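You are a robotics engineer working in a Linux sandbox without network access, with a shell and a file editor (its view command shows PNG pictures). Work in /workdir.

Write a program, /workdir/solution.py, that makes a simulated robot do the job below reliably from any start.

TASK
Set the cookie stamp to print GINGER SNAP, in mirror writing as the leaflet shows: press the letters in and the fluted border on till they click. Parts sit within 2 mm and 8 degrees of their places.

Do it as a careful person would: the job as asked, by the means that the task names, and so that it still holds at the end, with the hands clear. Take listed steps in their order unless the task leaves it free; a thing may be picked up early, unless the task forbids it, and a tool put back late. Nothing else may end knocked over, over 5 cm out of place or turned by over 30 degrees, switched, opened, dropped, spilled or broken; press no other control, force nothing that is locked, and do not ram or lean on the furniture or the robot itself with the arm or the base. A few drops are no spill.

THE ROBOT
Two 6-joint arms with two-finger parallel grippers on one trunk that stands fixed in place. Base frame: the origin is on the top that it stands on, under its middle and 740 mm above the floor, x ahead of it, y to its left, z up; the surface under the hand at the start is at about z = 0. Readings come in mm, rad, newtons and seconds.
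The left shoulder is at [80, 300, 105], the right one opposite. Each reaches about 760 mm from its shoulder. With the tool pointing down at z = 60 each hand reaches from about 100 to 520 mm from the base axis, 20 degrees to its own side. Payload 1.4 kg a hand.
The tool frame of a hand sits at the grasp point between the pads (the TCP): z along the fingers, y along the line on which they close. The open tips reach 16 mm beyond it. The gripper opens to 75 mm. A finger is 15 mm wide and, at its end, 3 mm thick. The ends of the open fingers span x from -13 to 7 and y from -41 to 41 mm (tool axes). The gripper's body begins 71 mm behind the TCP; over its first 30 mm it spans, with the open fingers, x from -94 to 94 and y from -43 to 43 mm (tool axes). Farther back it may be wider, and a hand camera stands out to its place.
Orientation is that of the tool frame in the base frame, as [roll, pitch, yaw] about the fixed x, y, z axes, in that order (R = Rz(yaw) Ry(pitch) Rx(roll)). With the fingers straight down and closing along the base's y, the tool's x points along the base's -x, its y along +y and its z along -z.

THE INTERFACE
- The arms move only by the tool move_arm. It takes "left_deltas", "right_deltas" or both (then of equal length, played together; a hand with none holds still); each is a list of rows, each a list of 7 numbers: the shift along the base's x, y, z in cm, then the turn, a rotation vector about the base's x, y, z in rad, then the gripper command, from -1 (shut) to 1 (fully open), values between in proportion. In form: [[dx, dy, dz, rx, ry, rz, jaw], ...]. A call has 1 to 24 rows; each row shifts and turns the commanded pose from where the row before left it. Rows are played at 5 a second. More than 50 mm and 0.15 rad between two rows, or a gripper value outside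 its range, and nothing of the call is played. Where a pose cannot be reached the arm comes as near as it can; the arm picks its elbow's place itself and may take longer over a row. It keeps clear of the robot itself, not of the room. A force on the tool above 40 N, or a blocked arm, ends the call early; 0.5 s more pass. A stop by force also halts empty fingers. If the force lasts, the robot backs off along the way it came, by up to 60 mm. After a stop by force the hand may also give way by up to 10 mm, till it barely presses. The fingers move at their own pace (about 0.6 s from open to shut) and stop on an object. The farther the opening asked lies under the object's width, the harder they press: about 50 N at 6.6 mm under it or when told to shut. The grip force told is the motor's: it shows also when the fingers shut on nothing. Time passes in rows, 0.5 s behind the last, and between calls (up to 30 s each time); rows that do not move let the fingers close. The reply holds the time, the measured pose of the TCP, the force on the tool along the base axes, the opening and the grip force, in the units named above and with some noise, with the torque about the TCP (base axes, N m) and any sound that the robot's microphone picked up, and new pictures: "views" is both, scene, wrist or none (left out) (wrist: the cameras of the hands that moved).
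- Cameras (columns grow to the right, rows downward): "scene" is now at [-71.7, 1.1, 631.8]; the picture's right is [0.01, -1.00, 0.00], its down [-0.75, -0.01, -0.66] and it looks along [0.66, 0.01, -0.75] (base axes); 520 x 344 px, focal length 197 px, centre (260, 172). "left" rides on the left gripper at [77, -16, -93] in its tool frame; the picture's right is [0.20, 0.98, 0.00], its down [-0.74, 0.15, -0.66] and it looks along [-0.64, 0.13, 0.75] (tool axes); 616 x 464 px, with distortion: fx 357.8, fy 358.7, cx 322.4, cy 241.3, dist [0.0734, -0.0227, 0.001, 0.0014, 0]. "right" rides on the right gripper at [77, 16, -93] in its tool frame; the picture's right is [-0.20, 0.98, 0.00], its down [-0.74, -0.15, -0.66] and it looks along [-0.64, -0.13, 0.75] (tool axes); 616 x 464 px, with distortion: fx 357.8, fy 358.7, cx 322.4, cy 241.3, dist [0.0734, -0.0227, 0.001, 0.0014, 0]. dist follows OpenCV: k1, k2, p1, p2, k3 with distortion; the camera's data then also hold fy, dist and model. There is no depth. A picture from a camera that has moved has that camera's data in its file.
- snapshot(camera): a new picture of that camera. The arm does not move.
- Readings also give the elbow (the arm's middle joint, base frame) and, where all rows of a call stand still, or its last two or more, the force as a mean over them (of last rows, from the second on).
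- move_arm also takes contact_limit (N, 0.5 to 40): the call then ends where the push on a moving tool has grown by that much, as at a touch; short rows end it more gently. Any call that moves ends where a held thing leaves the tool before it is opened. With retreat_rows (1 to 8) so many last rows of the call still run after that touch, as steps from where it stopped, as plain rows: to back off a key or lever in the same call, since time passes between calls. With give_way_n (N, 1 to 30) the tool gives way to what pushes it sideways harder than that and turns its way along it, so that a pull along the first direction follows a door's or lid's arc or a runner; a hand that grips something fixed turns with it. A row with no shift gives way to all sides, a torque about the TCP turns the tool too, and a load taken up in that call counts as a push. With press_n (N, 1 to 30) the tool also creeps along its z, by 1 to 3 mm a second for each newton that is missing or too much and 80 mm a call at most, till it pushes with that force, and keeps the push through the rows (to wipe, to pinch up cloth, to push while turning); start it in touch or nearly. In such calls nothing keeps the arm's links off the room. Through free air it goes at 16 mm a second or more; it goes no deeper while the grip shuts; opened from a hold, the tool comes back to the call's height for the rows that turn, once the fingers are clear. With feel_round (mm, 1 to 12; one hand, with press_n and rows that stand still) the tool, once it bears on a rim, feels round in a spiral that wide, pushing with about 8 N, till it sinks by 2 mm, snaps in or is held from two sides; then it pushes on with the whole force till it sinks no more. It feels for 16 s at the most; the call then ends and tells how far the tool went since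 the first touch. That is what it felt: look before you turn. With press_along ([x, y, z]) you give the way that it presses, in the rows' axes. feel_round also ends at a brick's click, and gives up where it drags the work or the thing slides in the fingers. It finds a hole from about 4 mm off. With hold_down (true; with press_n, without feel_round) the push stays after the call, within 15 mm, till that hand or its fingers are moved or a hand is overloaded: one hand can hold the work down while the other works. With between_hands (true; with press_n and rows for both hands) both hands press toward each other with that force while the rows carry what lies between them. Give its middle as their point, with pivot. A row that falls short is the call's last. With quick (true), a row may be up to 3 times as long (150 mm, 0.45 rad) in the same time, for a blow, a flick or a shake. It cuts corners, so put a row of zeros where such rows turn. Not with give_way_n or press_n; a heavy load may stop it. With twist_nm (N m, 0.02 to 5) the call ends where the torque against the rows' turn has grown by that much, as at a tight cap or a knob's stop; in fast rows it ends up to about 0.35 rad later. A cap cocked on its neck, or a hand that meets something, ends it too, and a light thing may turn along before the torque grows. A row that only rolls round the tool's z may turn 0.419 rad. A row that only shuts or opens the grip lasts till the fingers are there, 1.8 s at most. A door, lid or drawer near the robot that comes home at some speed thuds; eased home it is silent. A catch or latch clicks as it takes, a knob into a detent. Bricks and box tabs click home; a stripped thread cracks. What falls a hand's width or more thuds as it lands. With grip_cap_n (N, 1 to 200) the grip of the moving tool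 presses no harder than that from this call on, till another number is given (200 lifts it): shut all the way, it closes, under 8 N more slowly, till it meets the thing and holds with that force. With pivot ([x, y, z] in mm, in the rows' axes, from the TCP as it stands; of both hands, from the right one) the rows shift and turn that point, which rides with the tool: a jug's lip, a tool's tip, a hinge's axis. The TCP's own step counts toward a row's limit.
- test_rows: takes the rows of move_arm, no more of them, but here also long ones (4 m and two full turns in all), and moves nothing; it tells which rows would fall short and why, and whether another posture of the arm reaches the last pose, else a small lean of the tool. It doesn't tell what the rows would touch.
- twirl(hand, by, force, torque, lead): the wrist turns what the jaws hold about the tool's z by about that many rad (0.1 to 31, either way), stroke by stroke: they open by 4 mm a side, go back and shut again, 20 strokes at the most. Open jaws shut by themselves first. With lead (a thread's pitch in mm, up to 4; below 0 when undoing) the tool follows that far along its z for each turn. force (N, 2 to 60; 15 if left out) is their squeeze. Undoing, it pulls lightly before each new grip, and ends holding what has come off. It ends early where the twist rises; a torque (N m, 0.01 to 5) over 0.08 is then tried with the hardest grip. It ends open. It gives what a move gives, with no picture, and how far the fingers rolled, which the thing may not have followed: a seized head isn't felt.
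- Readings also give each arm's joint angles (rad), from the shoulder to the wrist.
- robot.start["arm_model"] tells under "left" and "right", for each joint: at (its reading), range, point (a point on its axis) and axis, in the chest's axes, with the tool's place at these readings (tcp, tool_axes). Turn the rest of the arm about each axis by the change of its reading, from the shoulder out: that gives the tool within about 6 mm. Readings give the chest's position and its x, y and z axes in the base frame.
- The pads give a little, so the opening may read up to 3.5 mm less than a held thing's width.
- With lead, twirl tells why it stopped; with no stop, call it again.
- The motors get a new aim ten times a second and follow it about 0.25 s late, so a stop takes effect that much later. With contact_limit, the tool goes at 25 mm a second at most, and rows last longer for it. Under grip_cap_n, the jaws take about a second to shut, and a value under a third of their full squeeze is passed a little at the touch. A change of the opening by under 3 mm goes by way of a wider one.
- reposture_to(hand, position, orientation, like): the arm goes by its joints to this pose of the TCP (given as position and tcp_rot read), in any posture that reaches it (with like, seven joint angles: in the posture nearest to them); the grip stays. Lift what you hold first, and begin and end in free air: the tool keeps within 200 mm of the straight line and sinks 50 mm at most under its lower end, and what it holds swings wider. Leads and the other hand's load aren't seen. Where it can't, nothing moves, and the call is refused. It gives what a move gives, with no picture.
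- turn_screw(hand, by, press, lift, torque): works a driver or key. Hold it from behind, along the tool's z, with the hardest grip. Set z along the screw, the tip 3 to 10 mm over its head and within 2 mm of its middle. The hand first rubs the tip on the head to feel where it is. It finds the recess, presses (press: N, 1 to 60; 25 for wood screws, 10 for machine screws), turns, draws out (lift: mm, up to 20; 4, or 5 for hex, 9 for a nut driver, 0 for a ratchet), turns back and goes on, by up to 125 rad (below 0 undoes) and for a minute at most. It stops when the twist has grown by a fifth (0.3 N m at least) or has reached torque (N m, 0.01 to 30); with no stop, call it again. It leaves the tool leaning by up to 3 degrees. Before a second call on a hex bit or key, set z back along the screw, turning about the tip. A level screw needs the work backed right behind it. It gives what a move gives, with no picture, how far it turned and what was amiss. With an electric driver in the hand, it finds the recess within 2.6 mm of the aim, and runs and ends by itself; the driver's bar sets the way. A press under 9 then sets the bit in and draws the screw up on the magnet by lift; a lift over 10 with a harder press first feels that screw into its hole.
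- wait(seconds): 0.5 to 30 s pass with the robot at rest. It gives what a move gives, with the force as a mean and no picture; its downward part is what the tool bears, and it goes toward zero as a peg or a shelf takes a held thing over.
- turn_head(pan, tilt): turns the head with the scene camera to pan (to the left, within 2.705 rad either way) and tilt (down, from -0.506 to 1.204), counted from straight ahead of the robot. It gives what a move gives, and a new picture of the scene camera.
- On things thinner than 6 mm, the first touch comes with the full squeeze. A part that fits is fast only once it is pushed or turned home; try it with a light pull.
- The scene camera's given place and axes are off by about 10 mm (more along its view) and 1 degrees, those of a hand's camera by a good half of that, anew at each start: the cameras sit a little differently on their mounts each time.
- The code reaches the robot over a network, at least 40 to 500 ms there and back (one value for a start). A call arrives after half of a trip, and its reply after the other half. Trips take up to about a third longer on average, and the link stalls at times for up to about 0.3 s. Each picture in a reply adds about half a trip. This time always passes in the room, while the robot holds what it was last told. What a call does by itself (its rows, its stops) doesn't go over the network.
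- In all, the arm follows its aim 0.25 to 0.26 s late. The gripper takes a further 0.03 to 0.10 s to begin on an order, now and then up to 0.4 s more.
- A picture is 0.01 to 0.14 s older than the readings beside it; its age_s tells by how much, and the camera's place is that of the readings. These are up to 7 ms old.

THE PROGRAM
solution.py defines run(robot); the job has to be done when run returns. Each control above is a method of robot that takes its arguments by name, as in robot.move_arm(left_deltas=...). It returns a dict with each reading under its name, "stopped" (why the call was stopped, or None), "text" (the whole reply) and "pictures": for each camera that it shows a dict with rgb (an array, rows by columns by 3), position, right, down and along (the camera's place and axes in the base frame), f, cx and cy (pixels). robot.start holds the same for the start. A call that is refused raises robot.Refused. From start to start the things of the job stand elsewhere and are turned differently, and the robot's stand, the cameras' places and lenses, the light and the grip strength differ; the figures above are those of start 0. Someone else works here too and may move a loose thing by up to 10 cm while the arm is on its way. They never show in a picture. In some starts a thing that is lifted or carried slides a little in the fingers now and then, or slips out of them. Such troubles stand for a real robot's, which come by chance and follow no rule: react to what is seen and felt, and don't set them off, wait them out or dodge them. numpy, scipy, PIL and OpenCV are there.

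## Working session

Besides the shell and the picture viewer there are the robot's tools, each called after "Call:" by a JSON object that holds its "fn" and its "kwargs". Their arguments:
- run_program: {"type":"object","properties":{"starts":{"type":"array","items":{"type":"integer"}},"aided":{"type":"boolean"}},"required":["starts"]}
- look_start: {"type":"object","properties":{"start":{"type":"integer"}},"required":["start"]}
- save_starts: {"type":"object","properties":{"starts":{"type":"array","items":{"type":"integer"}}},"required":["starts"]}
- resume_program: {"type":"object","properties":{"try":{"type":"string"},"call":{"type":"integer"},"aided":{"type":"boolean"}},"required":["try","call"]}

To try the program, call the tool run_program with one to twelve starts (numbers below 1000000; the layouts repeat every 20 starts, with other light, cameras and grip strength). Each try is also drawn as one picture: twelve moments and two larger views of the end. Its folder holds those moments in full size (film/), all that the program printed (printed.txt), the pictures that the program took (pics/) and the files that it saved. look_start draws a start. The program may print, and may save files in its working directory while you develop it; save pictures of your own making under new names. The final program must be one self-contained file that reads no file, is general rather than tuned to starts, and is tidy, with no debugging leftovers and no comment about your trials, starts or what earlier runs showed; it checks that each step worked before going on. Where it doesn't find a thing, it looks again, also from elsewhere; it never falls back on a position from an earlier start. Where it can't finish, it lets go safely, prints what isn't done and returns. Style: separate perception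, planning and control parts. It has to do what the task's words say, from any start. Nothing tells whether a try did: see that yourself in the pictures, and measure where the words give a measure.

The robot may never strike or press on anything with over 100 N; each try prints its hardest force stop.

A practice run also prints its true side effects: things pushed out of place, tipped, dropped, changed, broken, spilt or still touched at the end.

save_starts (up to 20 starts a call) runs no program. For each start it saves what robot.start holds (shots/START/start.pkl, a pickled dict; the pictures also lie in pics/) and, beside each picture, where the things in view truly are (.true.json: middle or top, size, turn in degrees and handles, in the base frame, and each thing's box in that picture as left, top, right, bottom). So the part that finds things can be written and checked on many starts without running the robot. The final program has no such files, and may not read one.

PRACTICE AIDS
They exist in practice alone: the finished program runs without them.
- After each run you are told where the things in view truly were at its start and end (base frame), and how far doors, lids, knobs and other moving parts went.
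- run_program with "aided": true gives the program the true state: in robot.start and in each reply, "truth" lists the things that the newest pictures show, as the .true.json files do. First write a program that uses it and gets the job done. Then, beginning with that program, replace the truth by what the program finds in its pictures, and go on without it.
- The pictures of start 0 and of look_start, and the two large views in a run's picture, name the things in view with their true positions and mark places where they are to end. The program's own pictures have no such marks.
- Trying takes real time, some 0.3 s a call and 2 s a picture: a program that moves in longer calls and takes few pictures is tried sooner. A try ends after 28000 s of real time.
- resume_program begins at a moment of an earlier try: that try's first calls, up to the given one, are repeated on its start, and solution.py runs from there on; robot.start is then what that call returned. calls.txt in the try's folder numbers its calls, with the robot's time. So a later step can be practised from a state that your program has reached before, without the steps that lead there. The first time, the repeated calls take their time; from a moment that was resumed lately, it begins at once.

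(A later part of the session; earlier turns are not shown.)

```bash
cd /workdir; cat src/e_world.py
```

```text
BORDER_NAME, TIPPED = 'border', '?'
CELLS = TABLE[4::8, 4::8].reshape(-1, 3)


def view_quality(rays):
    """How well a letter can be read along rays from the camera."""
    distance = norm(rays, axis=-1)
    return np.clip((430 - distance) / 130, 0, 1) * np.clip((-rays[..., 2] / distance - .4) / .25, 0, 1)


def ways_round(name):
    return spin(Z, [0, 180] if name == BORDER_NAME or name in SAME_UPSIDE_DOWN + TIPPED else [0])


class Part:
    """A loose letter or the border. A letter that does not stand upright has no name yet."""

    def __init__(self, name, matrix):
        self.name, self.pose, self.seen, self.evidence = name, matrix, None, 0

    @property
    def shape(self):
        return BORDER if self.name == BORDER_NAME else LETTER

    @property
    def edges(self):
        return {BORDER_NAME: border_edges, TIPPED: tipped_edges}.get(self.name) or GLYPHS[self.name].edges

    @property
    def middle(self):
        return apply(self.pose, MIDDLE)

    def solids(self):
        return [placed(solid, self.pose) for solid in (WALLS if self.name == BORDER_NAME else [LETTER.solid])]

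    def update(self, matrix, picture):
        """Takes a new sighting; a part that looks the same both ways keeps its way round."""
        self.pose = min(matrix @ ways_round(self.name), key=lambda turned: apart(turned, self.pose)[1])
        self.seen = picture

    def take(self, reading, weight, picture):
        """Counts a reading for or against the letter's name and turn."""
        agrees = reading.name == self.name and any(
            apart(turned, self.pose)[1] < 40 for turned in reading.fit.pose @ ways_round(self.name))
        self.evidence = min(self.evidence + (weight if agrees else -weight), 1.5)
        if agrees or self.evidence < 0:
            self.name, self.evidence = reading.name, abs(self.evidence)
            self.update(reading.fit.pose, picture)


class World:
    """What is known of the table, brought up to date by every picture."""

    def __init__(self, leaflet, stamp, sides):
        self.leaflet, self.leaflet_doubt, self.stamp, self.stamp_seen = leaflet, 30, stamp, None
        self.parts, self.filled, self.framed = [], set(), False
        self.at_hand, self.clicked, self.loose, self.puzzles = None, set(), set(), Counter()
        self.sides, self.bare = sides, np.zeros(TABLE.shape[:2], np.float32)
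        self.on_table = (np.abs(CELLS[:, 1] - (sides[0] - sides[1]) / 2) < sum(sides) / 2 - 70) & (CELLS[:, 0] > 70)
        self.interest = 1.0 * self.on_table * (np.hypot(CELLS[:, 0] - 60, np.abs(CELLS[:, 1]) - 300) < 580)

    def named(self, name):
        return [part for part in self.parts if part.name == name]

    def letters(self):
        return [part for part in self.parts if part.name != BORDER_NAME]

    def leaflet_solid(self):
        return placed(LEAFLET_SOLID, self.leaflet)

    def room(self):
        """What may stand beyond the table's sides and behind the leaflet."""
        back = apply(self.leaflet, 195 * X)[0]
        return [np.array([plane]) for plane in ((0, -1, 0, self.sides[0] - 30), (0, 1, 0, self.sides[1] - 30), (-1, 0, 0, back))]

    def stamp_solids(self):
        return [placed(solid, self.stamp) for solid in (FOOT, PLATE.solid)]

    def in_sockets(self, solid, but=None):
        return [placed(solid, self.stamp @ SEATS[socket]) for socket in self.filled - {but}]

    def on_stamp(self):
        """The stamp with the letters in it."""
        return self.stamp_solids() + self.in_sockets(LETTER.solid)

    def walls(self):
        borders = [Part(BORDER_NAME, self.stamp @ BORDER_SEAT)] if self.framed else self.named(BORDER_NAME)
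        return [solid for border in borders for solid in border.solids()]

    def solids(self, but=None):
        loose = [solid for part in self.parts if part is not but for solid in part.solids()]
        return [self.leaflet_solid(), *self.on_stamp(), *loose, *(self.walls() if self.framed else ())]

    def wonder_about(self, place, radius, weight):
        self.interest += weight * self.on_table * np.exp(-.5 * (norm(CELLS[:, :2] - place[:2], axis=1) / radius) ** 2)

    def forget(self, part):
        if part in self.parts:
            self.parts.remove(part)
        self.wonder_about(part.middle, 70, 2)

    def missing(self):
        return [name for socket, name in enumerate(TEXT) if socket not in self.filled]

    def lacking(self, held=None, unsure=()):
        """Whether any letter is neither set, nor held, nor known to be somewhere."""
        known = Counter(part.name for part in self.parts + [held] if part and part not in unsure)
        return (Counter(self.missing()) - known).total() > known[TIPPED]

    def doubtful(self):
        """The letters that have not been read for sure, or of which there seem to be too many."""
        return [part for part in self.letters() if part.name != TIPPED and (
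            part.evidence < .3 or len(self.named(part.name)) > self.missing().count(part.name))]

    def seated(self):
        """The keys of the parts in their seats: a letter's socket, or the border's name."""
        return self.filled | ({BORDER_NAME} if self.framed else set())

    def hear(self, sounds):
        """A snap is put down to the part at hand. After a pop, any seated part may have come loose."""
        if 'snap' in sounds:
            self.clicked.add(self.at_hand)
        if 'pop' in sounds:
            self.loose = self.seated()

    def seat(self, key):
        """Notes that a part is in its seat. Setting a letter may loosen those beside it."""
        if key == BORDER_NAME:
            self.framed = True
            self.loose.add(key)
        else:
            self.filled.add(key)
            self.loose |= self.filled

    def unseat(self, key):
        if key == BORDER_NAME:
            self.framed = False
            self.parts.append(Part(BORDER_NAME, self.stamp @ BORDER_SEAT))
        for keys in (self.filled, self.clicked, self.loose):
            keys.discard(key)
        self.wonder_about(self.stamp[:3, 3], 70, 3)

    def observe(self, picture, held=None):
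        self.observe_leaflet(picture)
        self.observe_stamp(picture)
        if not self.framed and not (held and held.name == BORDER_NAME):
            self.observe_border(picture)
        self.observe_table(picture)
        if len(self.filled) < len(TEXT):
            self.observe_letters(picture, held)

    def observe_leaflet(self, picture):
        found, match = find_leaflet(picture, self.leaflet, (30, 6, 4, 2), (4, 2, 1, 1))
        if match < .8:
            found, match = find_leaflet(picture, self.leaflet, (120, 15, 12, 6), (12, 4, 4, 2))
        if match > .85:
            self.leaflet, self.leaflet_doubt = found, 0

    def observe_stamp(self, picture):
        fit = find_stamp(picture, self.stamp, self.filled, [self.leaflet_solid(), *self.walls()])
        if moved(fit.pose, self.stamp, 8, 3):
            sound = fit.share > .78 and fit.count > 85
        else:
            sound = fit.share > .55 and fit.count > 85 or fit.merit > 55
        if sound and lean(fit.pose) < 5 and view_quality(fit.pose[:3, 3] - picture.eye):
            self.stamp, self.stamp_seen = fit.pose, picture

    def observe_border(self, picture):
        known = next(iter(self.named(BORDER_NAME)), None)
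        fit = find_border(picture, known and known.pose, [self.leaflet_solid(), *self.on_stamp()])
        if fit.share > .68 and fit.count > (90 if known and apart(fit.pose, known.pose)[0] < 10 else 140):
            if not known:
                known = Part(BORDER_NAME, fit.pose)
                self.parts.append(known)
            known.update(fit.pose, picture)

    def observe_table(self, picture):
        """Marks where bare wood shows, and loses interest in what has been seen."""
        solids, signs = self.solids(), CELLS + SIGN
        near = np.clip((430 - norm(TABLE - picture.eye, axis=-1)) / 150, 0, 1)
        weight = .7 * near * picture.from_above(picture.open_to(0, solids), 0)
        self.bare += weight * ((picture.from_above(picture.warmth, 0) > .17) - self.bare)
        seen = .4 * picture.sees(signs) + .55 * picture.sees(signs, solids)
        self.interest *= 1 - view_quality(signs - picture.eye) * seen

    def observe_letters(self, picture, held):
        """Reads every red spot, follows the known letters and, if any is lacking, looks into what is left over."""
        walls = self.walls()
        solids = self.on_stamp() + walls
        free = (picture.open_to(LETTER_HEIGHT, [self.leaflet_solid()])
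                * picture.open_to(0, walls + self.in_sockets(SIGN_SOLID), 3))
        spots = peaks(picture.from_above(picture.red * free, LETTER_HEIGHT), 20, .04) + Z * LETTER_HEIGHT
        near = spots[norm(spots - picture.eye, axis=1) < 420][:14]
        unread = [spot for spot in near if not self.read_spot(picture, spot, solids)]
        expected = [part for part in self.letters()
                    if picture.distance(part.middle) < 300 and picture.sees(part.middle[None]).all()]
        for part in expected:
            if part.seen is not picture:
                self.follow(picture, part, free, spots, solids)
        if self.lacking(held, [part for part in expected + self.named(TIPPED) if part.seen is not picture]):
            unread += self.observe_tipped(picture, solids)
            for spot in unread:
                self.puzzle_over(picture, spot)

    def levels_under(self, picture, spot):
        """The heights at which a letter with its red at a spot may stand."""
        over_stamp = apply(inv(self.stamp), picture.on_level(picture.pixels(spot), STAMP_HEIGHT + 18))
        if (np.abs(over_stamp[:2]) > (60, 90)).any():
            return [2]
        return [2, STAMP_HEIGHT, STAMP_HEIGHT - 9] if self.stamp_seen is picture or not self.filled else []

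    def read_spot(self, picture, spot, solids):
        readings = sorted((reading for level in self.levels_under(picture, spot)
                           for reading in read_letter(picture, picture.pixels(spot), level, solids)),
                          key=lambda reading: -reading.score)
        if not readings or not readings[0].sound:
            return False
        best, found = readings[0], Part(readings[0].name, readings[0].fit.pose)
        for socket, seat in enumerate(SEATS):
            if TEXT[socket] == best.name and not all(
                    moved(found.pose, way, 5, 10) for way in self.stamp @ seat @ ways_round(best.name)):
                if socket not in self.filled:
                    self.seat(socket)
                return True
        lead = best.score - max([other.score for other in readings if other.name != best.name], default=0)
        weight = .01 + min(lead / .12, 1) * max(view_quality(found.middle - picture.eye), .1)
        namesakes = self.named(best.name) if len(self.named(best.name)) >= self.missing().count(best.name) else []
        same = [part for part in self.letters() if norm(part.middle - found.middle) < (
            40 if part in namesakes and part.seen is not picture else 18)]
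        part = min(same, key=lambda part: norm(part.middle - found.middle), default=found)
        if part is found:
            self.parts.append(part)
        part.take(best, weight, picture)
        return True

    def follow(self, picture, part, free, spots, solids):
        """Finds a known letter again, or forgets it where its place is seen empty."""
        if part.name == TIPPED:
            fit = follow_tipped(picture, part.pose, solids)
            fit = fit if fit.share > .66 else None
        else:
            reading = read_again(picture, part.name, part.pose, solids)
            fit = reading.fit if reading.score > 1 and reading.fit.share > .5 and reading.fit.count > 30 else None
        if fit:
            return part.update(fit.pose, picture)
        around = part.middle + grid([-14, 14], [-14, 14], [12])
        in_view = picture.sample(free, picture.pixels(around)).all() and picture.sees(around, self.solids(part)).all()
        if part.name == TIPPED:
            spots = pale_spots(picture, free, .2)
        if in_view and not (norm(spots - part.middle, axis=1) < 35).any():
            self.forget(part)

    def observe_tipped(self, picture, solids):
        """Fits a letter's body to pale spots that nothing known accounts for. Returns those where none fits."""
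        foot, plate = self.stamp_solids()
        known = [solid for part in self.letters() if part.seen is picture for solid in part.solids()]
        free = (picture.open_to(16, [self.leaflet_solid()], -10) * picture.open_to(0, solids[2:] + known, 3)
                * np.maximum(picture.open_to(0, [foot], 3), 1 - picture.open_to(0, [plate], -2)))
        unexplained = []
        for spot in [spot for spot in pale_spots(picture, free, .27) if gap(self.leaflet_solid(), spot) > 0][:3]:
            fits = [find_tipped(picture, spot, level, solids) for level in self.levels_under(picture, spot)]
            fit = max(fits, key=lambda fit: fit.merit, default=Fit(None, 0, 0))
            if fit.share < .72 or lean(fit.pose) < 12 or view_quality(spot - picture.eye) < .6:
                unexplained.append(spot)
                continue
            found = Part(TIPPED, fit.pose)
            self.parts = [part for part in self.parts if part.name == BORDER_NAME or part.seen is picture
                          or norm(part.middle - found.middle) > 22] + [found]
            found.seen = picture
        return unexplained

    def puzzle_over(self, picture, spot):
        """Marks a spot that was not made out for another look, with less hope each time."""
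        offsets = [norm(picture.pixels(part.middle) - picture.pixels(spot)) for part in self.letters()]
        if min(offsets, default=np.inf) > 25 * picture.scale(spot) and self.levels_under(picture, spot):
            place = tuple(spot[:2] // 40)
            self.wonder_about(spot, 15, 5 * .4 ** self.puzzles[place])
            self.puzzles[place] += view_quality(spot - picture.eye)

    def check_socket(self, picture, socket):
        """How high (mm) the right letter stands over its seat: inf where it is not there, None where it is unclear."""
        name, seat = TEXT[socket], self.stamp @ SEATS[socket]
        solids = [*self.in_sockets(UNDER_SIGN, socket), *self.stamp_solids(), *self.walls()]
        poses = seat @ shift(0, 0, np.arange(0, 11.))
        start = poses[picture.rate(GLYPHS[name].edges, seat, poses, solids, .7).argmax()]
        fit = picture.fit(GLYPHS[name].edges, start, (.3, .3, 3, 1, 1, 1.5), 1.5, solids)
        reading, offset = Reading(name, fit, *likeness(picture, name, fit.pose, solids)), untwist(inv(seat) @ fit.pose)
        if self.stamp_seen is not picture or reading.in_view < .8:
            return None
        if reading.match > .7 and reading.score > 1 and norm(offset[:2]) < 2:
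            return offset[2]
        return np.inf if reading.score < .8 else None

    def check_border(self, picture):
        """How high (mm) the border's highest corner stands over its seat, or None where that is unclear."""
        seat = self.stamp @ BORDER_SEAT
        fit = picture.fit(border_edges, seat, (.4, .4, 4, 3, 3, .4), 5, self.on_stamp())
        if self.stamp_seen is not picture or fit.share < .6 or fit.count < 120:
            return None
        return (apply(inv(seat) @ fit.pose, BORDER.corners) - BORDER.corners)[:, 2].max()
```

```bash
cd /workdir; cat src/f_planning.py
```

```text
# ======================================================================================
# Planning
# ======================================================================================

JOINTS = [0, 1, 3, 4, 5, 6]
LETTER_OPENING, BORDER_OPENING = 34.0, 18.0


class Trouble(Exception):
    """A step did not work; the job looks again and plans anew."""


def from_segment(points, start, end):
    run = end - start
    part = np.clip(((points - start) * run).sum(-1) / (run * run).sum(-1), 0, 1)
    return norm(points - start - part[..., None] * run, axis=-1)


class ArmModel:
    """An arm's kinematics, with the errors of its readings and its camera's place on the hand."""

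    def __init__(self, start, side):
        model, chest = start['arm_model'][side], np.array(start['chest position'])
        self.side, self.at, self.range = side, np.array(model['at'])[JOINTS], np.array(model['range'])[JOINTS]
        self.point, self.axis = np.array(model['point'])[JOINTS] + chest, unit(np.array(model['axis'])[JOINTS])
        self.home = pose(model['tcp'] + chest, Rotation.from_matrix(np.transpose(model['tool_axes'])).as_matrix())
        self.offsets, self.stand = np.zeros(6), np.eye(4)
        point, axis = self.point, self.axis
        wrist = point[4] + axis[4] * np.linalg.lstsq(np.c_[axis[4], -axis[5]], point[5] - point[4], rcond=None)[0][0]
        links = np.diff([*point[:4], wrist], axis=0)
        links -= np.outer(links @ axis[1], axis[1])
        self.wrist, self.shoulder, self.links = apply(inv(self.home), wrist), norm(links[0, :2]), norm(links[1:], axis=1)
        self.sign = np.sign(np.diag(self.angles(self.forward(self.at + .01 * np.eye(6))) - self.angles(self.home)))
        self.zero = self.at - self.sign * self.angles(self.home)
        self.mount = self.given_mount = inv(read_pose(start, side)) @ camera_pose(start['pictures'][side])

    def chain(self, joints, count):
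        matrix = np.eye(4)
        for i in range(count):
            turn = spin(self.axis[i], np.degrees(joints[..., i] - self.at[i]))
            turn[..., :3, 3] = self.point[i] - turn[..., :3, :3] @ self.point[i]
            matrix = matrix @ turn
        return matrix

    def forward(self, joints):
        """The tool's pose as the robot reads it."""
        return self.chain(joints, 6) @ self.home

    def angles(self, tools):
        """The arm's angles in closed form: a turning plane with three links, then two turns of the wrist."""
        x, y, z = np.moveaxis(tools[..., :3, 3] + tools[..., :3, :3] @ self.wrist - [*self.point[0, :2], self.point[1, 2]], -1, 0)
        azimuth = np.arctan2(y, x)
        local = spin(Z, -np.degrees(azimuth)) @ tools
        pitch, aside = np.arctan2(local[..., 0, 2], -local[..., 2, 2]), np.arcsin(np.clip(local[..., 1, 2], -1, 1))
        ahead = local[..., 0, :3] * np.cos(pitch)[..., None] + local[..., 2, :3] * np.sin(pitch)[..., None]
        upper, lower, hand = self.links
        out, up = np.hypot(x, y) - self.shoulder - hand * np.sin(pitch), z + hand * np.cos(pitch)
        bend = np.arccos(np.clip((out ** 2 + up ** 2 - upper ** 2 - lower ** 2) / (2 * upper * lower), -1, 1))
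        rise = np.arctan2(up, out) + np.arctan2(lower * np.sin(bend), upper + lower * np.cos(bend))
        return np.stack([azimuth, rise, bend, pitch - rise + bend, aside, np.arctan2(ahead[..., 1], -ahead[..., 0])], -1)

    def inverse(self, tools):
        return self.zero + self.sign * self.angles(tools)

    def tool(self, joints):
        """The tool's true pose."""
        return self.stand @ self.forward(joints + self.offsets)

    def joints(self, tools):
        return self.inverse(inv(self.stand) @ tools) - self.offsets

    def margin(self, joints):
        """How far (rad) the joints are from their limits and the elbow from being straight."""
        room = np.minimum(joints - self.range[:, 0], self.range[:, 1] - joints).min(-1)
        return np.minimum(room, (joints[..., 2] - self.zero[2] - max(-self.offsets[2], 0)) * .5 - .12)

    def within_reach(self, tool):
        """The joints for a pose in free air; at the end of the arm's reach the fingers point outward a little."""
        tip = apply(tool, TIP * Z)
        axis = unit(np.cross(tip - self.point[0], Z))
        joints = self.joints(pose(tip) @ spin(axis, np.arange(0, 20.)) @ pose(-tip) @ tool)
        return joints[(np.minimum(self.margin(joints), .04) - .006 * np.arange(20)).argmax()]

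    def wrist_gap(self, joints, solids):
        """How far (mm) the wrist stays from solids."""
        points = apply(self.chain(joints, 4), self.point[3:5])
        return np.min([gap(solid, points).min(-1) for solid in solids], 0) - 50

    def self_gap(self, joints):
        """How far (mm) the hand is from where the robot stops it for its own body's sake."""
        points = apply(self.forward(joints), np.r_[grid([-94, 0], [-45, 45], [-71, -100]), [(0, 0, 15), (90, 0, -90), (70, 0, -120)]])
        shoulder, elbow = apply(self.chain(joints, 1), self.point[1:2]), apply(self.chain(joints, 2), self.point[2:3])
        upper_arm = from_segment(points, shoulder, elbow) - np.repeat([92, 80], [8, 3])
        column = from_segment(points, self.point[0] * [1, 1, 0], self.point[0] * [1, 1, 0] + 110 * Z) - 80
        pole = norm(points[..., :2] + [30, 0], axis=-1) - 125
        return np.min([upper_arm, column, pole], (0, -1))

    def calibrate(self, sightings, guess, doubt):
        """Fits the readings' errors to sightings: shots, each with the stamp's pose in the camera's frame.

        doubt tells how far (mm) the stamp may be from the guess. Returns the stamp and the worst miss.
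        """
        joints, stamps = np.array([shot.joints for shot, _ in sightings]), np.array([seen for _, seen in sightings])

        def misses(values):
            self.offsets, self.stand = values[:6], twist(values[6:12])
            stamp = levelled(guess, STAMP_HEIGHT) @ shift(*values[12:14], 0) @ spin(Z, values[14])
            return stamp, untwist(inv(stamp) @ self.tool(joints) @ self.mount @ stamps) / np.repeat([1, .007], 3)

        spread = np.repeat([.05, 5, .01, doubt], [6, 3, 3, 3])
        best = least_squares(lambda values: np.r_[misses(values)[1].ravel(), values / spread], np.zeros(15),
                             x_scale=spread, loss='soft_l1')
        stamp, errors = misses(best.x)
        return stamp, norm(errors, axis=1).max()


def read_pose(reading, side):
    return pose(reading[side + '_position'], Rotation.from_euler('xyz', reading[side + '_tcp_rot']).as_matrix())


def raised(matrix, height):
    return shift(0, 0, height) @ matrix


def clearance(tools, points, solids, floor=0.):
    """How far points on the tool stay from solids and over a floor, for each pose (up to 40 mm)."""
    gaps = np.empty(len(tools))
    for first in range(0, len(tools), 500):
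        places = apply(tools[first:first + 500], points).astype(np.float32)
        least, middle = np.minimum(places[..., 2].min(1) - floor, 40), places.mean(1)
        radius = norm(points - points.mean(0), axis=1).max()
        for solid in solids:
            near = gap(solid, middle) < radius + 40
            least[near] = np.minimum(least[near], gap(solid.astype(np.float32), places[near]).min(1))
        gaps[first:first + 500] = least
    return gaps


def opening_for(part):
    return BORDER_OPENING if part.name == BORDER_NAME else LETTER_OPENING


def grips_for(name):
    """The poses of the tool, in a part's frame, in which it may be gripped.

    The two flattest grips on an upright letter are shallow ones, for a letter close to an arm's base.
    """
    if name == BORDER_NAME:
        x, side, turn, tilt = grid([-10, 10], [-1, 1], [0, 180], steps(20, 10)).T
        tips = shift(x, side * WALL_MIDDLE[1], BORDER_HEIGHT - 11) @ spin(Z, turn)
    elif name == TIPPED:
        turn, tilt = grid([0, 90, 180, 270], np.arange(-180, 180, 6)).T
        return pose(MIDDLE) @ spin(Z, turn) @ spin(Y, -tilt) @ DOWN @ shift(0, 0, -TIP - 1)
    else:
        turn, tilt = grid([0, 90, 180, 270], np.r_[-43.5, -39, steps(35, 5)]).T
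        tips = spin(Z, turn) @ shift(np.where(tilt < -35, 0, tilt / 6 - 1.5), 0, 15 + .08 * np.abs(tilt))
    return tips @ spin(Y, -tilt) @ DOWN @ shift(0, 0, -TIP)


def squared(grip, planned):
    """A grip as it is once the fingers have shut and turned the part to face them."""
    axis = planned[:3, 1]
    result = pose(grip[:3, 3], twist(np.r_[0, 0, 0, np.cross(grip[:3, 1], axis)])[:3, :3] @ grip[:3, :3])
    return pose(axis * (axis @ apply(planned, TIP * Z) - axis @ apply(result, TIP * Z))) @ result


def tool_tilt(tools):
    """Degrees between the fingers and straight down."""
    return 180 - lean(tools)


Pick = namedtuple('Pick', 'cost arm part grip')
Put = namedtuple('Put', 'cost pose seat')


class Planner:
    """Chooses views, grips, places to put things and ways between them."""

    FLOOR, STOPOVER, HOPELESS = 32., 8., 100.

    def __init__(self, world, arms, permits):
        """permits(arm, tool) tells whether the robot lets a hand come down to a pose."""
        self.world, self.arms, self.permits, self.failures = world, arms, permits, []
        self.parking, self.parked = {}, {}
        for arm in arms:
            self.choose_parking(arm)

    def choose_parking(self, arm):
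        """A posture out to the arm's own side, as far as there is room, and a box round the arm there."""
        azimuths = np.arange(35, -15, -5) * np.sign(arm.point[0, 1])
        tools, room = shift(*arm.point[0, :2], 0) @ spin(Z, azimuths) @ shift(220, 0, 160) @ DOWN, self.world.room()
        spare = np.minimum(clearance(tools, PALM, room), arm.wrist_gap(arm.joints(tools), room))
        tool = tools[np.minimum(spare, 20).argmax()]
        points = np.r_[apply(tool, PALM), arm.point[0] + grid([-110, 45], [-45, 45], [0])][:, :2]
        self.parking[arm], self.parked[arm] = arm.joints(tool), box((*points.min(0) - 10, 0), (*points.max(0) + 10, 500))

    def obstacles(self, arm, but=None):
        leaflet = self.world.leaflet_solid() - [0, 0, 0, self.world.leaflet_doubt]
        others = [self.parked[other] for other in self.arms if other is not arm]
        return [leaflet, *self.world.solids(but)[1:], *self.world.room(), *others]

    def effort(self, arm, tools, opening, solids):
        """The cost of working at tool poses: near limits, near things, or where it went wrong before."""
        flat = tools.reshape(-1, 4, 4)
        cost, joints = np.full(len(flat), np.inf), arm.joints(flat)
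        margin = np.minimum(arm.margin(joints), arm.margin(arm.joints(raised(flat, 22))) + .02)
        able = (margin > .02) & (tool_tilt(flat) < 48)
        own, room = arm.self_gap(joints[able]), clearance(flat[able], hand_points(opening), solids)
        room = np.minimum(room, arm.wrist_gap(joints[able], self.world.room()))
        cost[able] = (16 * np.maximum(.22 - margin[able], 0) + (tool_tilt(flat[able]) / 22) ** 2
                      + .2 * np.clip(12 - own, 0, 12) + 5 * (own < -8)
                      + .4 * np.maximum(7 - room, 0) + 3 * np.maximum(2 - room, 0)
                      + np.where((own < -50) | (room < -2), np.inf, 0))
        for other, tool in self.failures:
            if other is arm:
                cost += 3 * (norm(flat[:, :3, 3] - tool[:3, 3], axis=1) < 25) * (norm(flat[:, :3, :3] - tool[:3, :3], axis=(1, 2)) < .3)
        return cost.reshape(tools.shape[:-2])

    def seating(self, arm, part, grips, seats):
        """For each grip, the cost of setting the part into the best of its seats, and which that is."""
        if not len(seats):
            return np.full(len(grips), np.inf), np.zeros(len(grips), int)
        tools = (levelled(self.world.stamp, STAMP_HEIGHT) @ seats)[:, None] @ grips
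        cost = self.effort(arm, tools, opening_for(part), self.obstacles(arm, part))
        outward = np.degrees(np.arcsin(-grips[:, 2, 0]))
        usable = (np.abs(grips[:, 1, 1]) > .97) & (tool_tilt(grips) < 38)
        if part.name != BORDER_NAME:
            usable &= apply(grips, FINGER[[0, 4]])[..., 2].min(1) > SOCKET_DEPTH + .5
        return np.where(usable, cost.min(0) + .12 * np.maximum(8 - outward, 0), np.inf), cost.argmin(0)

    def rests(self, part):
        """Level poses on bare table, clear of everything else."""
        half = part.shape.corners[-1, :2] + (4 if part.name == BORDER_NAME else 10)
        outline = np.vstack([rectangle(half * size, 8, 7) for size in (.6, 1)])
        x, y, turn = grid(np.arange(130, 490, 20), steps(340, 20), np.arange(0, 360, 30)).T
        rests = shift(x, y, 0) @ spin(Z, turn)
        cells = np.round((apply(rests, outline)[..., :2] - TABLE[0, 0, :2]) / CELL).astype(int)
        bare = cv2.erode(self.world.bare, np.ones((5, 5)))[cells[..., 0], cells[..., 1]].min(1)
        room = clearance(rests, outline, self.world.solids(part) + self.world.room(), -40)
        fitness = np.minimum(room, 25) - 60 * np.maximum(.5 - bare, 0) - np.abs(y) / 60
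        spots = []
        while len(spots) < 20 and fitness.max() > -10:
            here = norm(rests[:, :2, 3] - rests[fitness.argmax(), :2, 3], axis=1)
            spots.append(np.flatnonzero((here < 1) & (fitness > fitness.max() - 10)))
            fitness[here < 45] = -np.inf
        spots = np.concatenate(spots or [np.zeros(0, int)])
        return rests[spots], .15 * np.maximum(20 - room[spots], 0) + 12 * np.maximum(.5 - bare[spots], 0)

    def onward(self, part, rests, seats):
        """The cost of the next step from poses on the table: to seat the part or, lying, to right it."""
        cost, upright = np.full(len(rests), self.HOPELESS), lean(rests[0]) < 1
        grips = grips_for(('I' if part.name == TIPPED else part.name) if upright else TIPPED)
        for arm in self.arms:
            if upright and len(seats):
                later = self.seating(arm, part, grips, seats)[0]
            else:
                later = np.where(tool_tilt(grips) < (1 if upright else 56), 0, np.inf)
            later[tool_tilt(rests[0] @ grips) > 38] = np.inf
            for index in np.argsort(later)[:min(6, np.isfinite(later).sum())]:
                now = self.effort(arm, rests @ grips[index], opening_for(part), self.obstacles(arm, part))
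                cost = np.minimum(cost, now + later[index])
        return cost + (0 if upright else self.STOPOVER)

    def stopovers(self, part, seats):
        """A function that gives the best way to put the part on the table from a grip."""
        rests, crowding = self.rests(part)
        faces = [np.eye(4)] + [spin(axis, turn) for axis in (X, Y) for turn in (90, -90) if part.name != BORDER_NAME]

        def grounded(turned):
            return raised(turned, -apply(turned, part.shape.corners)[:, 2].min()) if lean(turned) > 1 else turned

        @lru_cache
        def onward(face):
            return self.onward(part, rests @ grounded(faces[face]), seats)

        def best(arm, grip):
            puts = [Put(np.inf, None, None)]
            for index, face in enumerate(faces if len(rests) else ()):
                tool = face @ grip
                excess = max(tool_tilt(tool) - 33, 0)
                if excess < 23 and abs(tool[2, 1]) < .3:
                    poses = rests @ grounded(spin(unit(np.cross(Z, tool[:3, 2]) + 1e-9), excess) @ face)
                    cost = self.effort(arm, poses @ grip, opening_for(part), self.obstacles(arm, part))
                    cost += onward(index) + crowding + self.STOPOVER + (excess / 12) ** 2
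                    puts.append(Put(cost.min(), poses[cost.argmin()], None))
            return min(puts, key=lambda put: put.cost)

        return best

    def choose_pick(self, part, seats):
        """The arm and the grip with which a part gets to its seat most easily."""
        grips, options = grips_for(part.name), []
        for arm in self.arms:
            tools, inward = part.pose @ grips, pose(3 * unit((arm.point[0] - part.middle) * [1, 1, 0]))
            cost = self.effort(arm, tools, opening_for(part), self.obstacles(arm, part))
            seating = self.seating(arm, part, grips, seats)[0]
            for i in np.flatnonzero(np.isfinite(cost) & (np.abs(tools[:, 2, 1]) < .5)):
                if arm.self_gap(arm.joints(tools[i])) > 0 or self.permits(arm, inward @ tools[i]):
                    options.append((cost[i], seating[i], arm, grips[i]))
        picks = [Pick(cost + seating, arm, part, grip) for cost, seating, arm, grip in options]
        best, stopover = min(picks, key=lambda pick: pick.cost, default=Pick(np.inf, None, part, None)), None
        for cost, _, arm, grip in sorted(options, key=lambda option: option[0]):
            if cost + self.STOPOVER < best.cost:
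                stopover = stopover or self.stopovers(part, seats)
                best = min(best, Pick(cost + stopover(arm, grip).cost, arm, part, grip), key=lambda pick: pick.cost)
        return best

    def choose_put(self, arm, part, grip, seats):
        """Where a held part goes: into a seat if it can, else onto the table for a new grip."""
        (cost,), (index,) = self.seating(arm, part, grip[None], seats)
        puts = [Put(cost - 3, None, seats[index])] if np.isfinite(cost) else []
        if cost > self.STOPOVER:
            puts.append(self.stopovers(part, seats)(arm, grip))
        return min(puts, key=lambda put: put.cost)

    def choose_press(self, target, opening):
        """The arm, and the tool's pose in a target's frame, to press on it with the fingers closing along its y."""
        turn, tilt = grid([0, 180] if opening else [0, 90, 180, 270], steps(30, 10)).T
        poses = spin(Z, turn) @ spin(Y, -tilt) @ DOWN
        tips = apply(poses, FINGER[[0, 4]] * [1, 0, 1])
        lowest = np.exp(-tips[..., 2:]) / np.exp(-tips[..., 2:]).sum(1, keepdims=True)
        poses = pose(-(tips * lowest).sum(1)) @ poses
        costs = np.array([self.effort(arm, raised(target @ poses, 10), opening, self.obstacles(arm))
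                          for arm in self.arms]) + turn % 180 / 90
        if not np.isfinite(costs.min()):
            raise Trouble('the place to press is out of reach')
        arm, index = np.unravel_index(costs.argmin(), costs.shape)
        return self.arms[arm], poses[index]

    def safety(self, arm, joints, points):
        """How much room (mm) the hand has in postures that it passes through."""
        room = clearance(arm.tool(joints), points, self.obstacles(arm), self.FLOOR)
        wrist = arm.wrist_gap(joints, self.world.room())
        return np.min([room, wrist, arm.self_gap(joints) + 15, 400 * arm.margin(joints) + 15], 0)

    def choose_view(self, views, gains, now, points, room):
        """The safe view with the most gain for the way there, and that gain."""
        gains = gains * .4 ** views.uses / (1 + .4 * np.abs(views.joints - now).max(1))
        gains *= np.clip(self.safety(views.arm, views.joints, points) - room, 0, 1)
        return gains.argmax(), gains.max()

    def route(self, arm, start, goal, points):
        """Postures that lead to a goal with room all the way, if need be over higher and nearer ones."""
        def eased(joints, up, back):
            tool = arm.tool(joints)
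            return arm.joints(pose(up * Z - back * unit((tool[:3, 3] - arm.point[0]) * [1, 1, 0])) @ tool)

        ways = [[goal]]
        for up, back in ((30, 0), (30, 50), (0, -50), (70, 0), (70, 70), (70, -70), (30, 120), (120, 140), (130, -60)):
            first, last = eased(start, up, back), eased(goal, up, back)
            ways += [[eased((start + goal) / 2, up, back), goal], [first, goal], [last, goal], [first, last, goal]]
        ends = np.minimum(self.safety(arm, np.array([start, goal]), points) - 1, 18)
        best, most = None, -6
        for way in ways:
            path = np.vstack([np.linspace(a, b, 3 + int(np.abs(b - a).max() / .04)) for a, b in zip([start] + way, way)])
            places = arm.tool(path)[:, :3, 3]
            needed = np.min([end + .1 * norm(places - place, axis=1) for end, place in zip(ends, places[[0, -1]])], 0)
            spare = (self.safety(arm, path, points) - np.minimum(needed, 18)).min()
            if spare >= 0:
                return way
            if spare > most:
                best, most = way, spare
        if best is None:
            raise Trouble('no free way')
        return best


class Views:
    """Postures from which a hand's camera looks down on the table."""

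    def __init__(self, arm, shot):
        self.arm, self.lens = arm, Picture(shot, arm.mount, hand_solids(JAW_OPEN))
        rows, columns = self.lens.valid.shape
        flat = (grid(range(rows), range(columns))[:, ::-1] - self.lens.centre) / self.lens.focal
        seen = self.lens.sees(apply(arm.mount, 300 * np.c_[flat, np.ones(len(flat))])).reshape(rows, columns)
        self.mask = cv2.erode(seen.astype(np.float32), np.ones((31, 31)))
        azimuth, radius, height, turn, tilt, aside = np.random.default_rng(0).uniform(
            (-110, 130, 80, -115, -45, -25), (110, 540, 210, 115, 20, 25), (9000, 6)).T
        tools = (shift(*arm.point[0, :2], 0) @ spin(Z, azimuth) @ shift(radius, 0, height)
                 @ spin(Z, turn) @ spin(Y, -tilt) @ spin(X, aside) @ DOWN)
        joints = arm.joints(tools)
        self.joints = joints[(arm.margin(joints) > .12) & (arm.self_gap(joints) > 20) & (tools[:, 0, 3] > 60)]
        self.uses = np.zeros(len(self.joints))

    def showing(self, points):
        """For each posture and point, whether the point is in the picture."""
        return self.lens.sample(self.mask, self.lens.pixels(apply(inv(self.arm.tool(self.joints)), points)))

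    def quality(self, points):
        """For each posture and point, how well the camera sees it, and from how far."""
        rays = points - (self.arm.tool(self.joints) @ self.arm.mount)[:, None, :3, 3]
        return view_quality(rays) * self.showing(points), norm(rays, axis=-1)

    def of_whole(self, points):
        """For each posture, how good a close view of all of some points it gives."""
        quality, distance = self.quality(points)
        return quality.mean(1) ** 3 * np.clip(1.6 - distance.mean(1) / 300, 0, 1)

    def of_cells(self, interest):
        """For each posture, how much of what is of interest on the table it shows."""
        near = norm(CELLS - self.arm.point[0], axis=1) < 680
        cells = np.argsort(-interest * near)[:1200]
        return sum(self.quality(CELLS[some] + SIGN)[0] @ interest[some] for some in np.array_split(cells, 8))
```

```bash
cd /workdir; sed -n 1,300p src/g_control.py
```

```text
# ======================================================================================
# Control
# ======================================================================================

HOVER, WORST_MISS, STILL = 44.0, 7.0, [0.0] * 6
BACKLASH = np.array([0, 4.3, 1.3, 8.1, 9.4, 9.9]) / 1000
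Shot = namedtuple('Shot', 'data joints width')


def rows_through(poses):
    return np.c_[np.diff(poses[:, :3, 3], axis=0) / 10, untwist(poses[1:] @ inv(poses[:-1]))[:, 3:]]


def with_jaw(rows, opening):
    return [[*map(float, row), 2 * opening / JAW_OPEN - 1] for row in rows]


class Arm:
    """Moves one arm. Its joints lag and stick, so every move starts from the latest reading."""

    def __init__(self, robot, side, listener):
        self.robot, self.side, self.listener = robot, side, listener
        self.model, self.opening, self.slack = ArmModel(robot.start, side), JAW_OPEN, np.zeros(6)
        self.take(robot.start)

    @property
    def tool(self):
        return self.model.tool(self.joints)

    def take(self, reply):
        self.joints = self.model.inverse(read_pose(reply, self.side))
        self.width, self.force = reply[self.side + '_grip_width'], np.array(reply[self.side + '_contact_force'])
        self.stopped, self.heard = bool(reply.get('stopped')), str(reply.get('heard') or '')
        if self.heard:
            self.listener(self.heard)

    def snapshot(self):
        data = self.robot.snapshot(camera=self.side)['pictures'][self.side]
        self.joints = self.model.inverse(camera_pose(data) @ inv(self.model.given_mount))
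        return Shot(data, self.joints, self.width)

    def picture(self, shot):
        tool = self.model.tool(shot.joints)
        return Picture(shot.data, tool @ self.model.mount, [placed(solid, tool) for solid in hand_solids(round(shot.width))])

    def play(self, rows, **options):
        """Plays rows, as many calls as it takes. Tells whether they ran to their end."""
        rows = with_jaw(rows, self.opening)
        for first in range(0, len(rows), 24):
            reply = self.robot.move_arm(**{self.side + '_deltas': rows[first:first + 24]}, **options)
            self.take(reply)
            if self.stopped or any('out of reach' in key for key in reply):
                self.slack = np.zeros(6)
                return False
        return True

    def may_reach(self, tool):
        """Whether the robot would let the hand come down to a pose. Nothing moves."""
        above, goal = self.model.joints(raised(tool, np.array([HOVER, 0])))
        poses = self.model.forward(np.r_[np.linspace(self.joints, above, 17)[:-1], np.linspace(above, goal, 5)])
        reply = self.robot.test_rows(**{self.side + '_deltas': with_jaw(rows_through(poses), LETTER_OPENING)})
        return 'every row is in reach' in reply

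    def grip(self, opening):
        self.opening = opening
        self.play([STILL] * 2)

    def follow(self, way, pace=42, **options):
        """Goes through postures, by at most pace (mm) a row. A joint that turns back first takes up its backlash."""
        rows = []
        for start, end in zip([self.joints] + way, way):
            extra = (BACKLASH * np.sign(end - start) - self.slack) * np.minimum(np.abs(end - start) / .005, 1)
            self.slack = np.clip(self.slack + extra + end - start, -BACKLASH, BACKLASH)
            for count in range(1, 200):
                leg = rows_through(self.model.forward(np.r_[[start], np.linspace(start, end, count + 1)[1:] + extra]))
                if norm(leg[:, :3], axis=1).max() < pace / 10 and norm(leg[:, 3:], axis=1).max() < .14:
                    break
            rows += list(leg)
        return self.play(rows + [STILL] * (len(rows) > 2), **options)

    def move(self, tool, **options):
        """A short move near things."""
        joints = self.model.within_reach(tool)
        if self.model.margin(joints) < -.1 or apart(tool, self.tool)[0] > 130:
            raise Trouble('out of reach')
        return self.follow([joints], 14, **options)

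    def error(self, tool):
        """How far the fingertips are from a pose: sideways and in height (mm), and in angle (degrees)."""
        step = apply(tool, TIP * Z) - apply(self.tool, TIP * Z)
        return np.array([norm(step[:2]), abs(step[2]), apart(tool, self.tool)[1]])

    def settle(self, tool, tolerance, guarded=False):
        """Creeps up on a pose. Tells whether nothing stood in the way."""
        before, reachable = self.force, self.model.tool(self.model.within_reach(tool))
        for _ in range(6):
            if (self.error(reachable) < tolerance).all():
                break
            long_way = guarded and self.error(reachable)[:2].max() > 4
            free = self.move(tool, **({'contact_limit': 14} if long_way else {}))
            if not free or norm(self.force - before) > 20:
                return False
        return True

    def lower(self, tool, heights):
        """Comes down over a pose in steps, so that friction keeps its direction. Tells whether the way was free."""
        before = self.force
        for height in heights:
            goal = raised(tool, height)
            aside = (apply(goal, TIP * Z) - apply(self.tool, TIP * Z)) * [1, 1, 0]
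            if not self.move(pose(-.2 * aside) @ goal) or norm(self.force - before) > 20:
                return False
        return apply(self.tool, TIP * Z)[2] - apply(goal, TIP * Z)[2] < 6

    def push(self, force, **options):
        self.play([STILL] * 3, press_n=force, press_along=[0, 0, -1], **options)
        self.slack = np.zeros(6)


# ======================================================================================
# The job
# ======================================================================================

class Job:
    """Works with one arm at a time, the other parked, and looks before and after every step."""

    def __init__(self, robot):
        self.robot, self.arms = robot, {side: Arm(robot, side, self.hear) for side in ('left', 'right')}
        self.arm = self.world = self.planner = self.held = self.grip = self.picture = None
        self.views = {}

    def hear(self, sounds):
        if self.world:
            self.world.hear(sounds)

    # ---- getting about ----

    def outline(self):
        """The points of the hand and of what it holds."""
        points = hand_points(max(self.arm.opening, self.arm.width))
        return np.r_[points, apply(inv(self.grip), self.held.shape.points[::3, :3])] if self.held else points

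    def travel(self, goal):
        """Goes to a posture through free air. Where it meets something, it backs off the way it came."""
        arm = self.arm
        for _ in range(3):
            start = arm.joints
            arrived = arm.follow(self.planner.route(arm.model, start, goal, self.outline()))
            self.check_hold()
            if arm.stopped:
                back = start - arm.joints
                arm.follow([arm.joints + back * min(.2 / max(np.abs(back).max(), .01), 1)], 20)
                break
            if arrived and np.abs(arm.joints - goal).max() < .15:
                return
        raise Trouble('the arm does not get there')

    def hover(self, tool):
        self.travel(self.arm.model.within_reach(raised(tool, HOVER)))
        return self.look()

    def rise(self):
        """Goes straight up, till the hand and its load are over everything on the table."""
        for _ in range(3):
            tool = self.arm.tool
            beside_stamp = norm((tool - self.world.stamp)[:2, 3]) < 150
            height = (68 if beside_stamp else 54) - apply(tool, self.outline())[:, 2].min()
            if height < 8:
                return
            self.arm.move(raised(tool, height + 2))

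    def use(self, side):
        if self.arm and self.arm.side != side:
            self.park()
        self.arm = self.arms[side]

    def park(self):
        self.rise()
        self.arm.opening = JAW_OPEN
        self.travel(self.planner.parking[self.arm.model])

    # ---- looking ----

    def look(self, may_slide=True):
        self.check_hold()
        picture = self.picture = self.arm.picture(self.arm.snapshot())
        if self.held:
            tool = self.arm.tool
            self.held.pose = tool @ inv(self.grip)
            found = find_held(picture, self.held, tool, self.world.on_stamp(), may_slide)
            if found is not None:
                self.held.pose, self.held.seen, self.grip = found, picture, inv(found) @ tool
            picture.solids += self.held.solids()
        self.world.observe(picture, self.held)
        return picture

    def go_to_view(self, gains, least=0., sides=None, room=20):
        """Goes to the best view by gains(views), if that is worth it and can be got to."""
        options = []
        for side in sides or ([self.arm.side] if self.held else self.views):
            arm, views = self.arms[side], self.views[side]
            points = self.outline() if self.held else hand_points(JAW_OPEN)
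            index, gain = self.planner.choose_view(views, gains(views), arm.joints, points, room)
            options.append((gain * (1 if arm is self.arm else .4), side, index))
        gain, side, index = max(options)
        if gain <= least:
            return False
        views = self.views[side]
        views.uses[index] += 1
        self.use(side)
        self.rise()
        if not self.held:
            self.arm.opening = JAW_OPEN
        try:
            self.travel(views.joints[index])
        except Trouble:
            views.uses += 5 * (np.abs(views.joints - views.joints[index])[:, :3].max(1) < .25)
            return False
        return True

    def explore(self, least=0., sides=None):
        return self.go_to_view(lambda views: views.of_cells(self.world.interest), least, sides) and self.look()

    def view_stamp(self):
        """A picture that shows the stamp, looked for more and more widely."""
        for attempt in range(8):
            corners = apply(self.world.stamp, PLATE.corners)
            if attempt < 2:
                self.go_to_view(lambda views: views.of_whole(corners))
            else:
                self.world.wonder_about(corners.mean(0), 90, 3)
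                self.go_to_view(lambda views: views.of_cells(self.world.interest))
            if self.look() is self.world.stamp_seen:
                return self.world.stamp_seen
        raise Trouble('the stamp is not to be seen')

    def survey(self):
        """Finds the table's sides, the leaflet and the stamp with the head's camera."""
        def glance(pan, tilt):
            return Picture(self.robot.turn_head(pan=pan, tilt=tilt)['pictures']['scene'])

        sides = find_table_sides([Picture(self.robot.start['pictures']['scene']), glance(.7, .95), glance(-.7, .95)])
        world = World(shift(560, 0, 0), None, sides)
        self.planner = Planner(world, [arm.model for arm in self.arms.values()],
                               lambda model, tool: self.arms[model.side].may_reach(tool))
        for arm in self.arms.values():
            arm.follow([self.planner.parking[arm.model]])
        for pan, tilt in ((0, .9), (.3, .8), (-.3, .8), (0, .7)):
            picture = glance(pan, tilt)
            leaflet, match = find_leaflet(picture, world.leaflet, (340, 20, 0), (30, 10, 15, 5), (8, 4, 4, 2))
            stamp = spot_stamp(picture, [placed(LEAFLET_SOLID, leaflet)])
            if match > .55 and stamp is not None:
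                world.leaflet, world.stamp, self.world = leaflet, stamp @ spin(Z, 180 * (stamp[0, 0] < 0)), world
                return
        raise Trouble('the stamp and its leaflet are not to be seen')

    def calibrate(self, side):
        """Learns an arm's errors from views of the stamp in unlike postures. Returns those views and the stamp's pose."""
        self.use(side)
        arm, world, first = self.arm, self.world, self.robot.start['pictures'][side]
        given, shots, sightings = arm.model.given_mount, [], []
        arm.model.mount = find_mount([first], given, self.robot.start[side + '_grip_width'])
        self.views[side] = Views(arm.model, first)

        def unlike(views):
            distances = [norm(views.joints - shot.joints, axis=1) for shot, _ in sightings]
            novelty = np.min([np.full(len(views.joints), 2), *distances], 0)
            return views.of_whole(apply(world.stamp, PLATE.corners)) ** .5 * novelty ** 2

        for _ in range(32):
            self.go_to_view(unlike, sides=[side], room=35)
            shots.append(arm.snapshot())
            picture = arm.picture(shots[-1])
            fit = find_stamp(picture, world.stamp, (), [world.leaflet_solid()], 5, STAMP_HEIGHT + steps(20, 20))
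            if fit.share < .85 or fit.count < 150:
                continue
            arm.model.mount = find_mount([shot.data for shot in shots], given, arm.width)
            sightings.append((shots[-1], picture.view @ fit.pose))
            world.stamp, miss = arm.model.calibrate(sightings, fit.pose, 200)
            while miss > WORST_MISS and len(sightings) > 1:
                del sightings[0]
                world.stamp, miss = arm.model.calibrate(sightings, fit.pose, 200)
            if len(sightings) == 7:
                return sightings, world.stamp
        raise Trouble(f'the {side} camera gets no steady view of the stamp')

    def prepare(self):
        """Brings both arms to agree on where the stamp is, then looks over the table."""
        self.survey()
        world, found = self.world, {arm: self.calibrate(side) for side, arm in self.arms.items()}
        first, second = (stamp for _, stamp in found.values())
        middle = first @ twist(untwist(inv(first) @ second) / 2)
        for arm, (sightings, stamp) in found.items():
            if moved(first, second, 45, 5) or arm.model.calibrate(sightings, middle, .2)[1] > WORST_MISS:
                arm.model.calibrate(sightings, stamp, 200)
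        for arm, (sightings, _) in found.items():
            for shot, _ in sightings:
                world.observe(arm.picture(shot))
        for side, arm in reversed(self.arms.items()):
            for _ in range(3):
```

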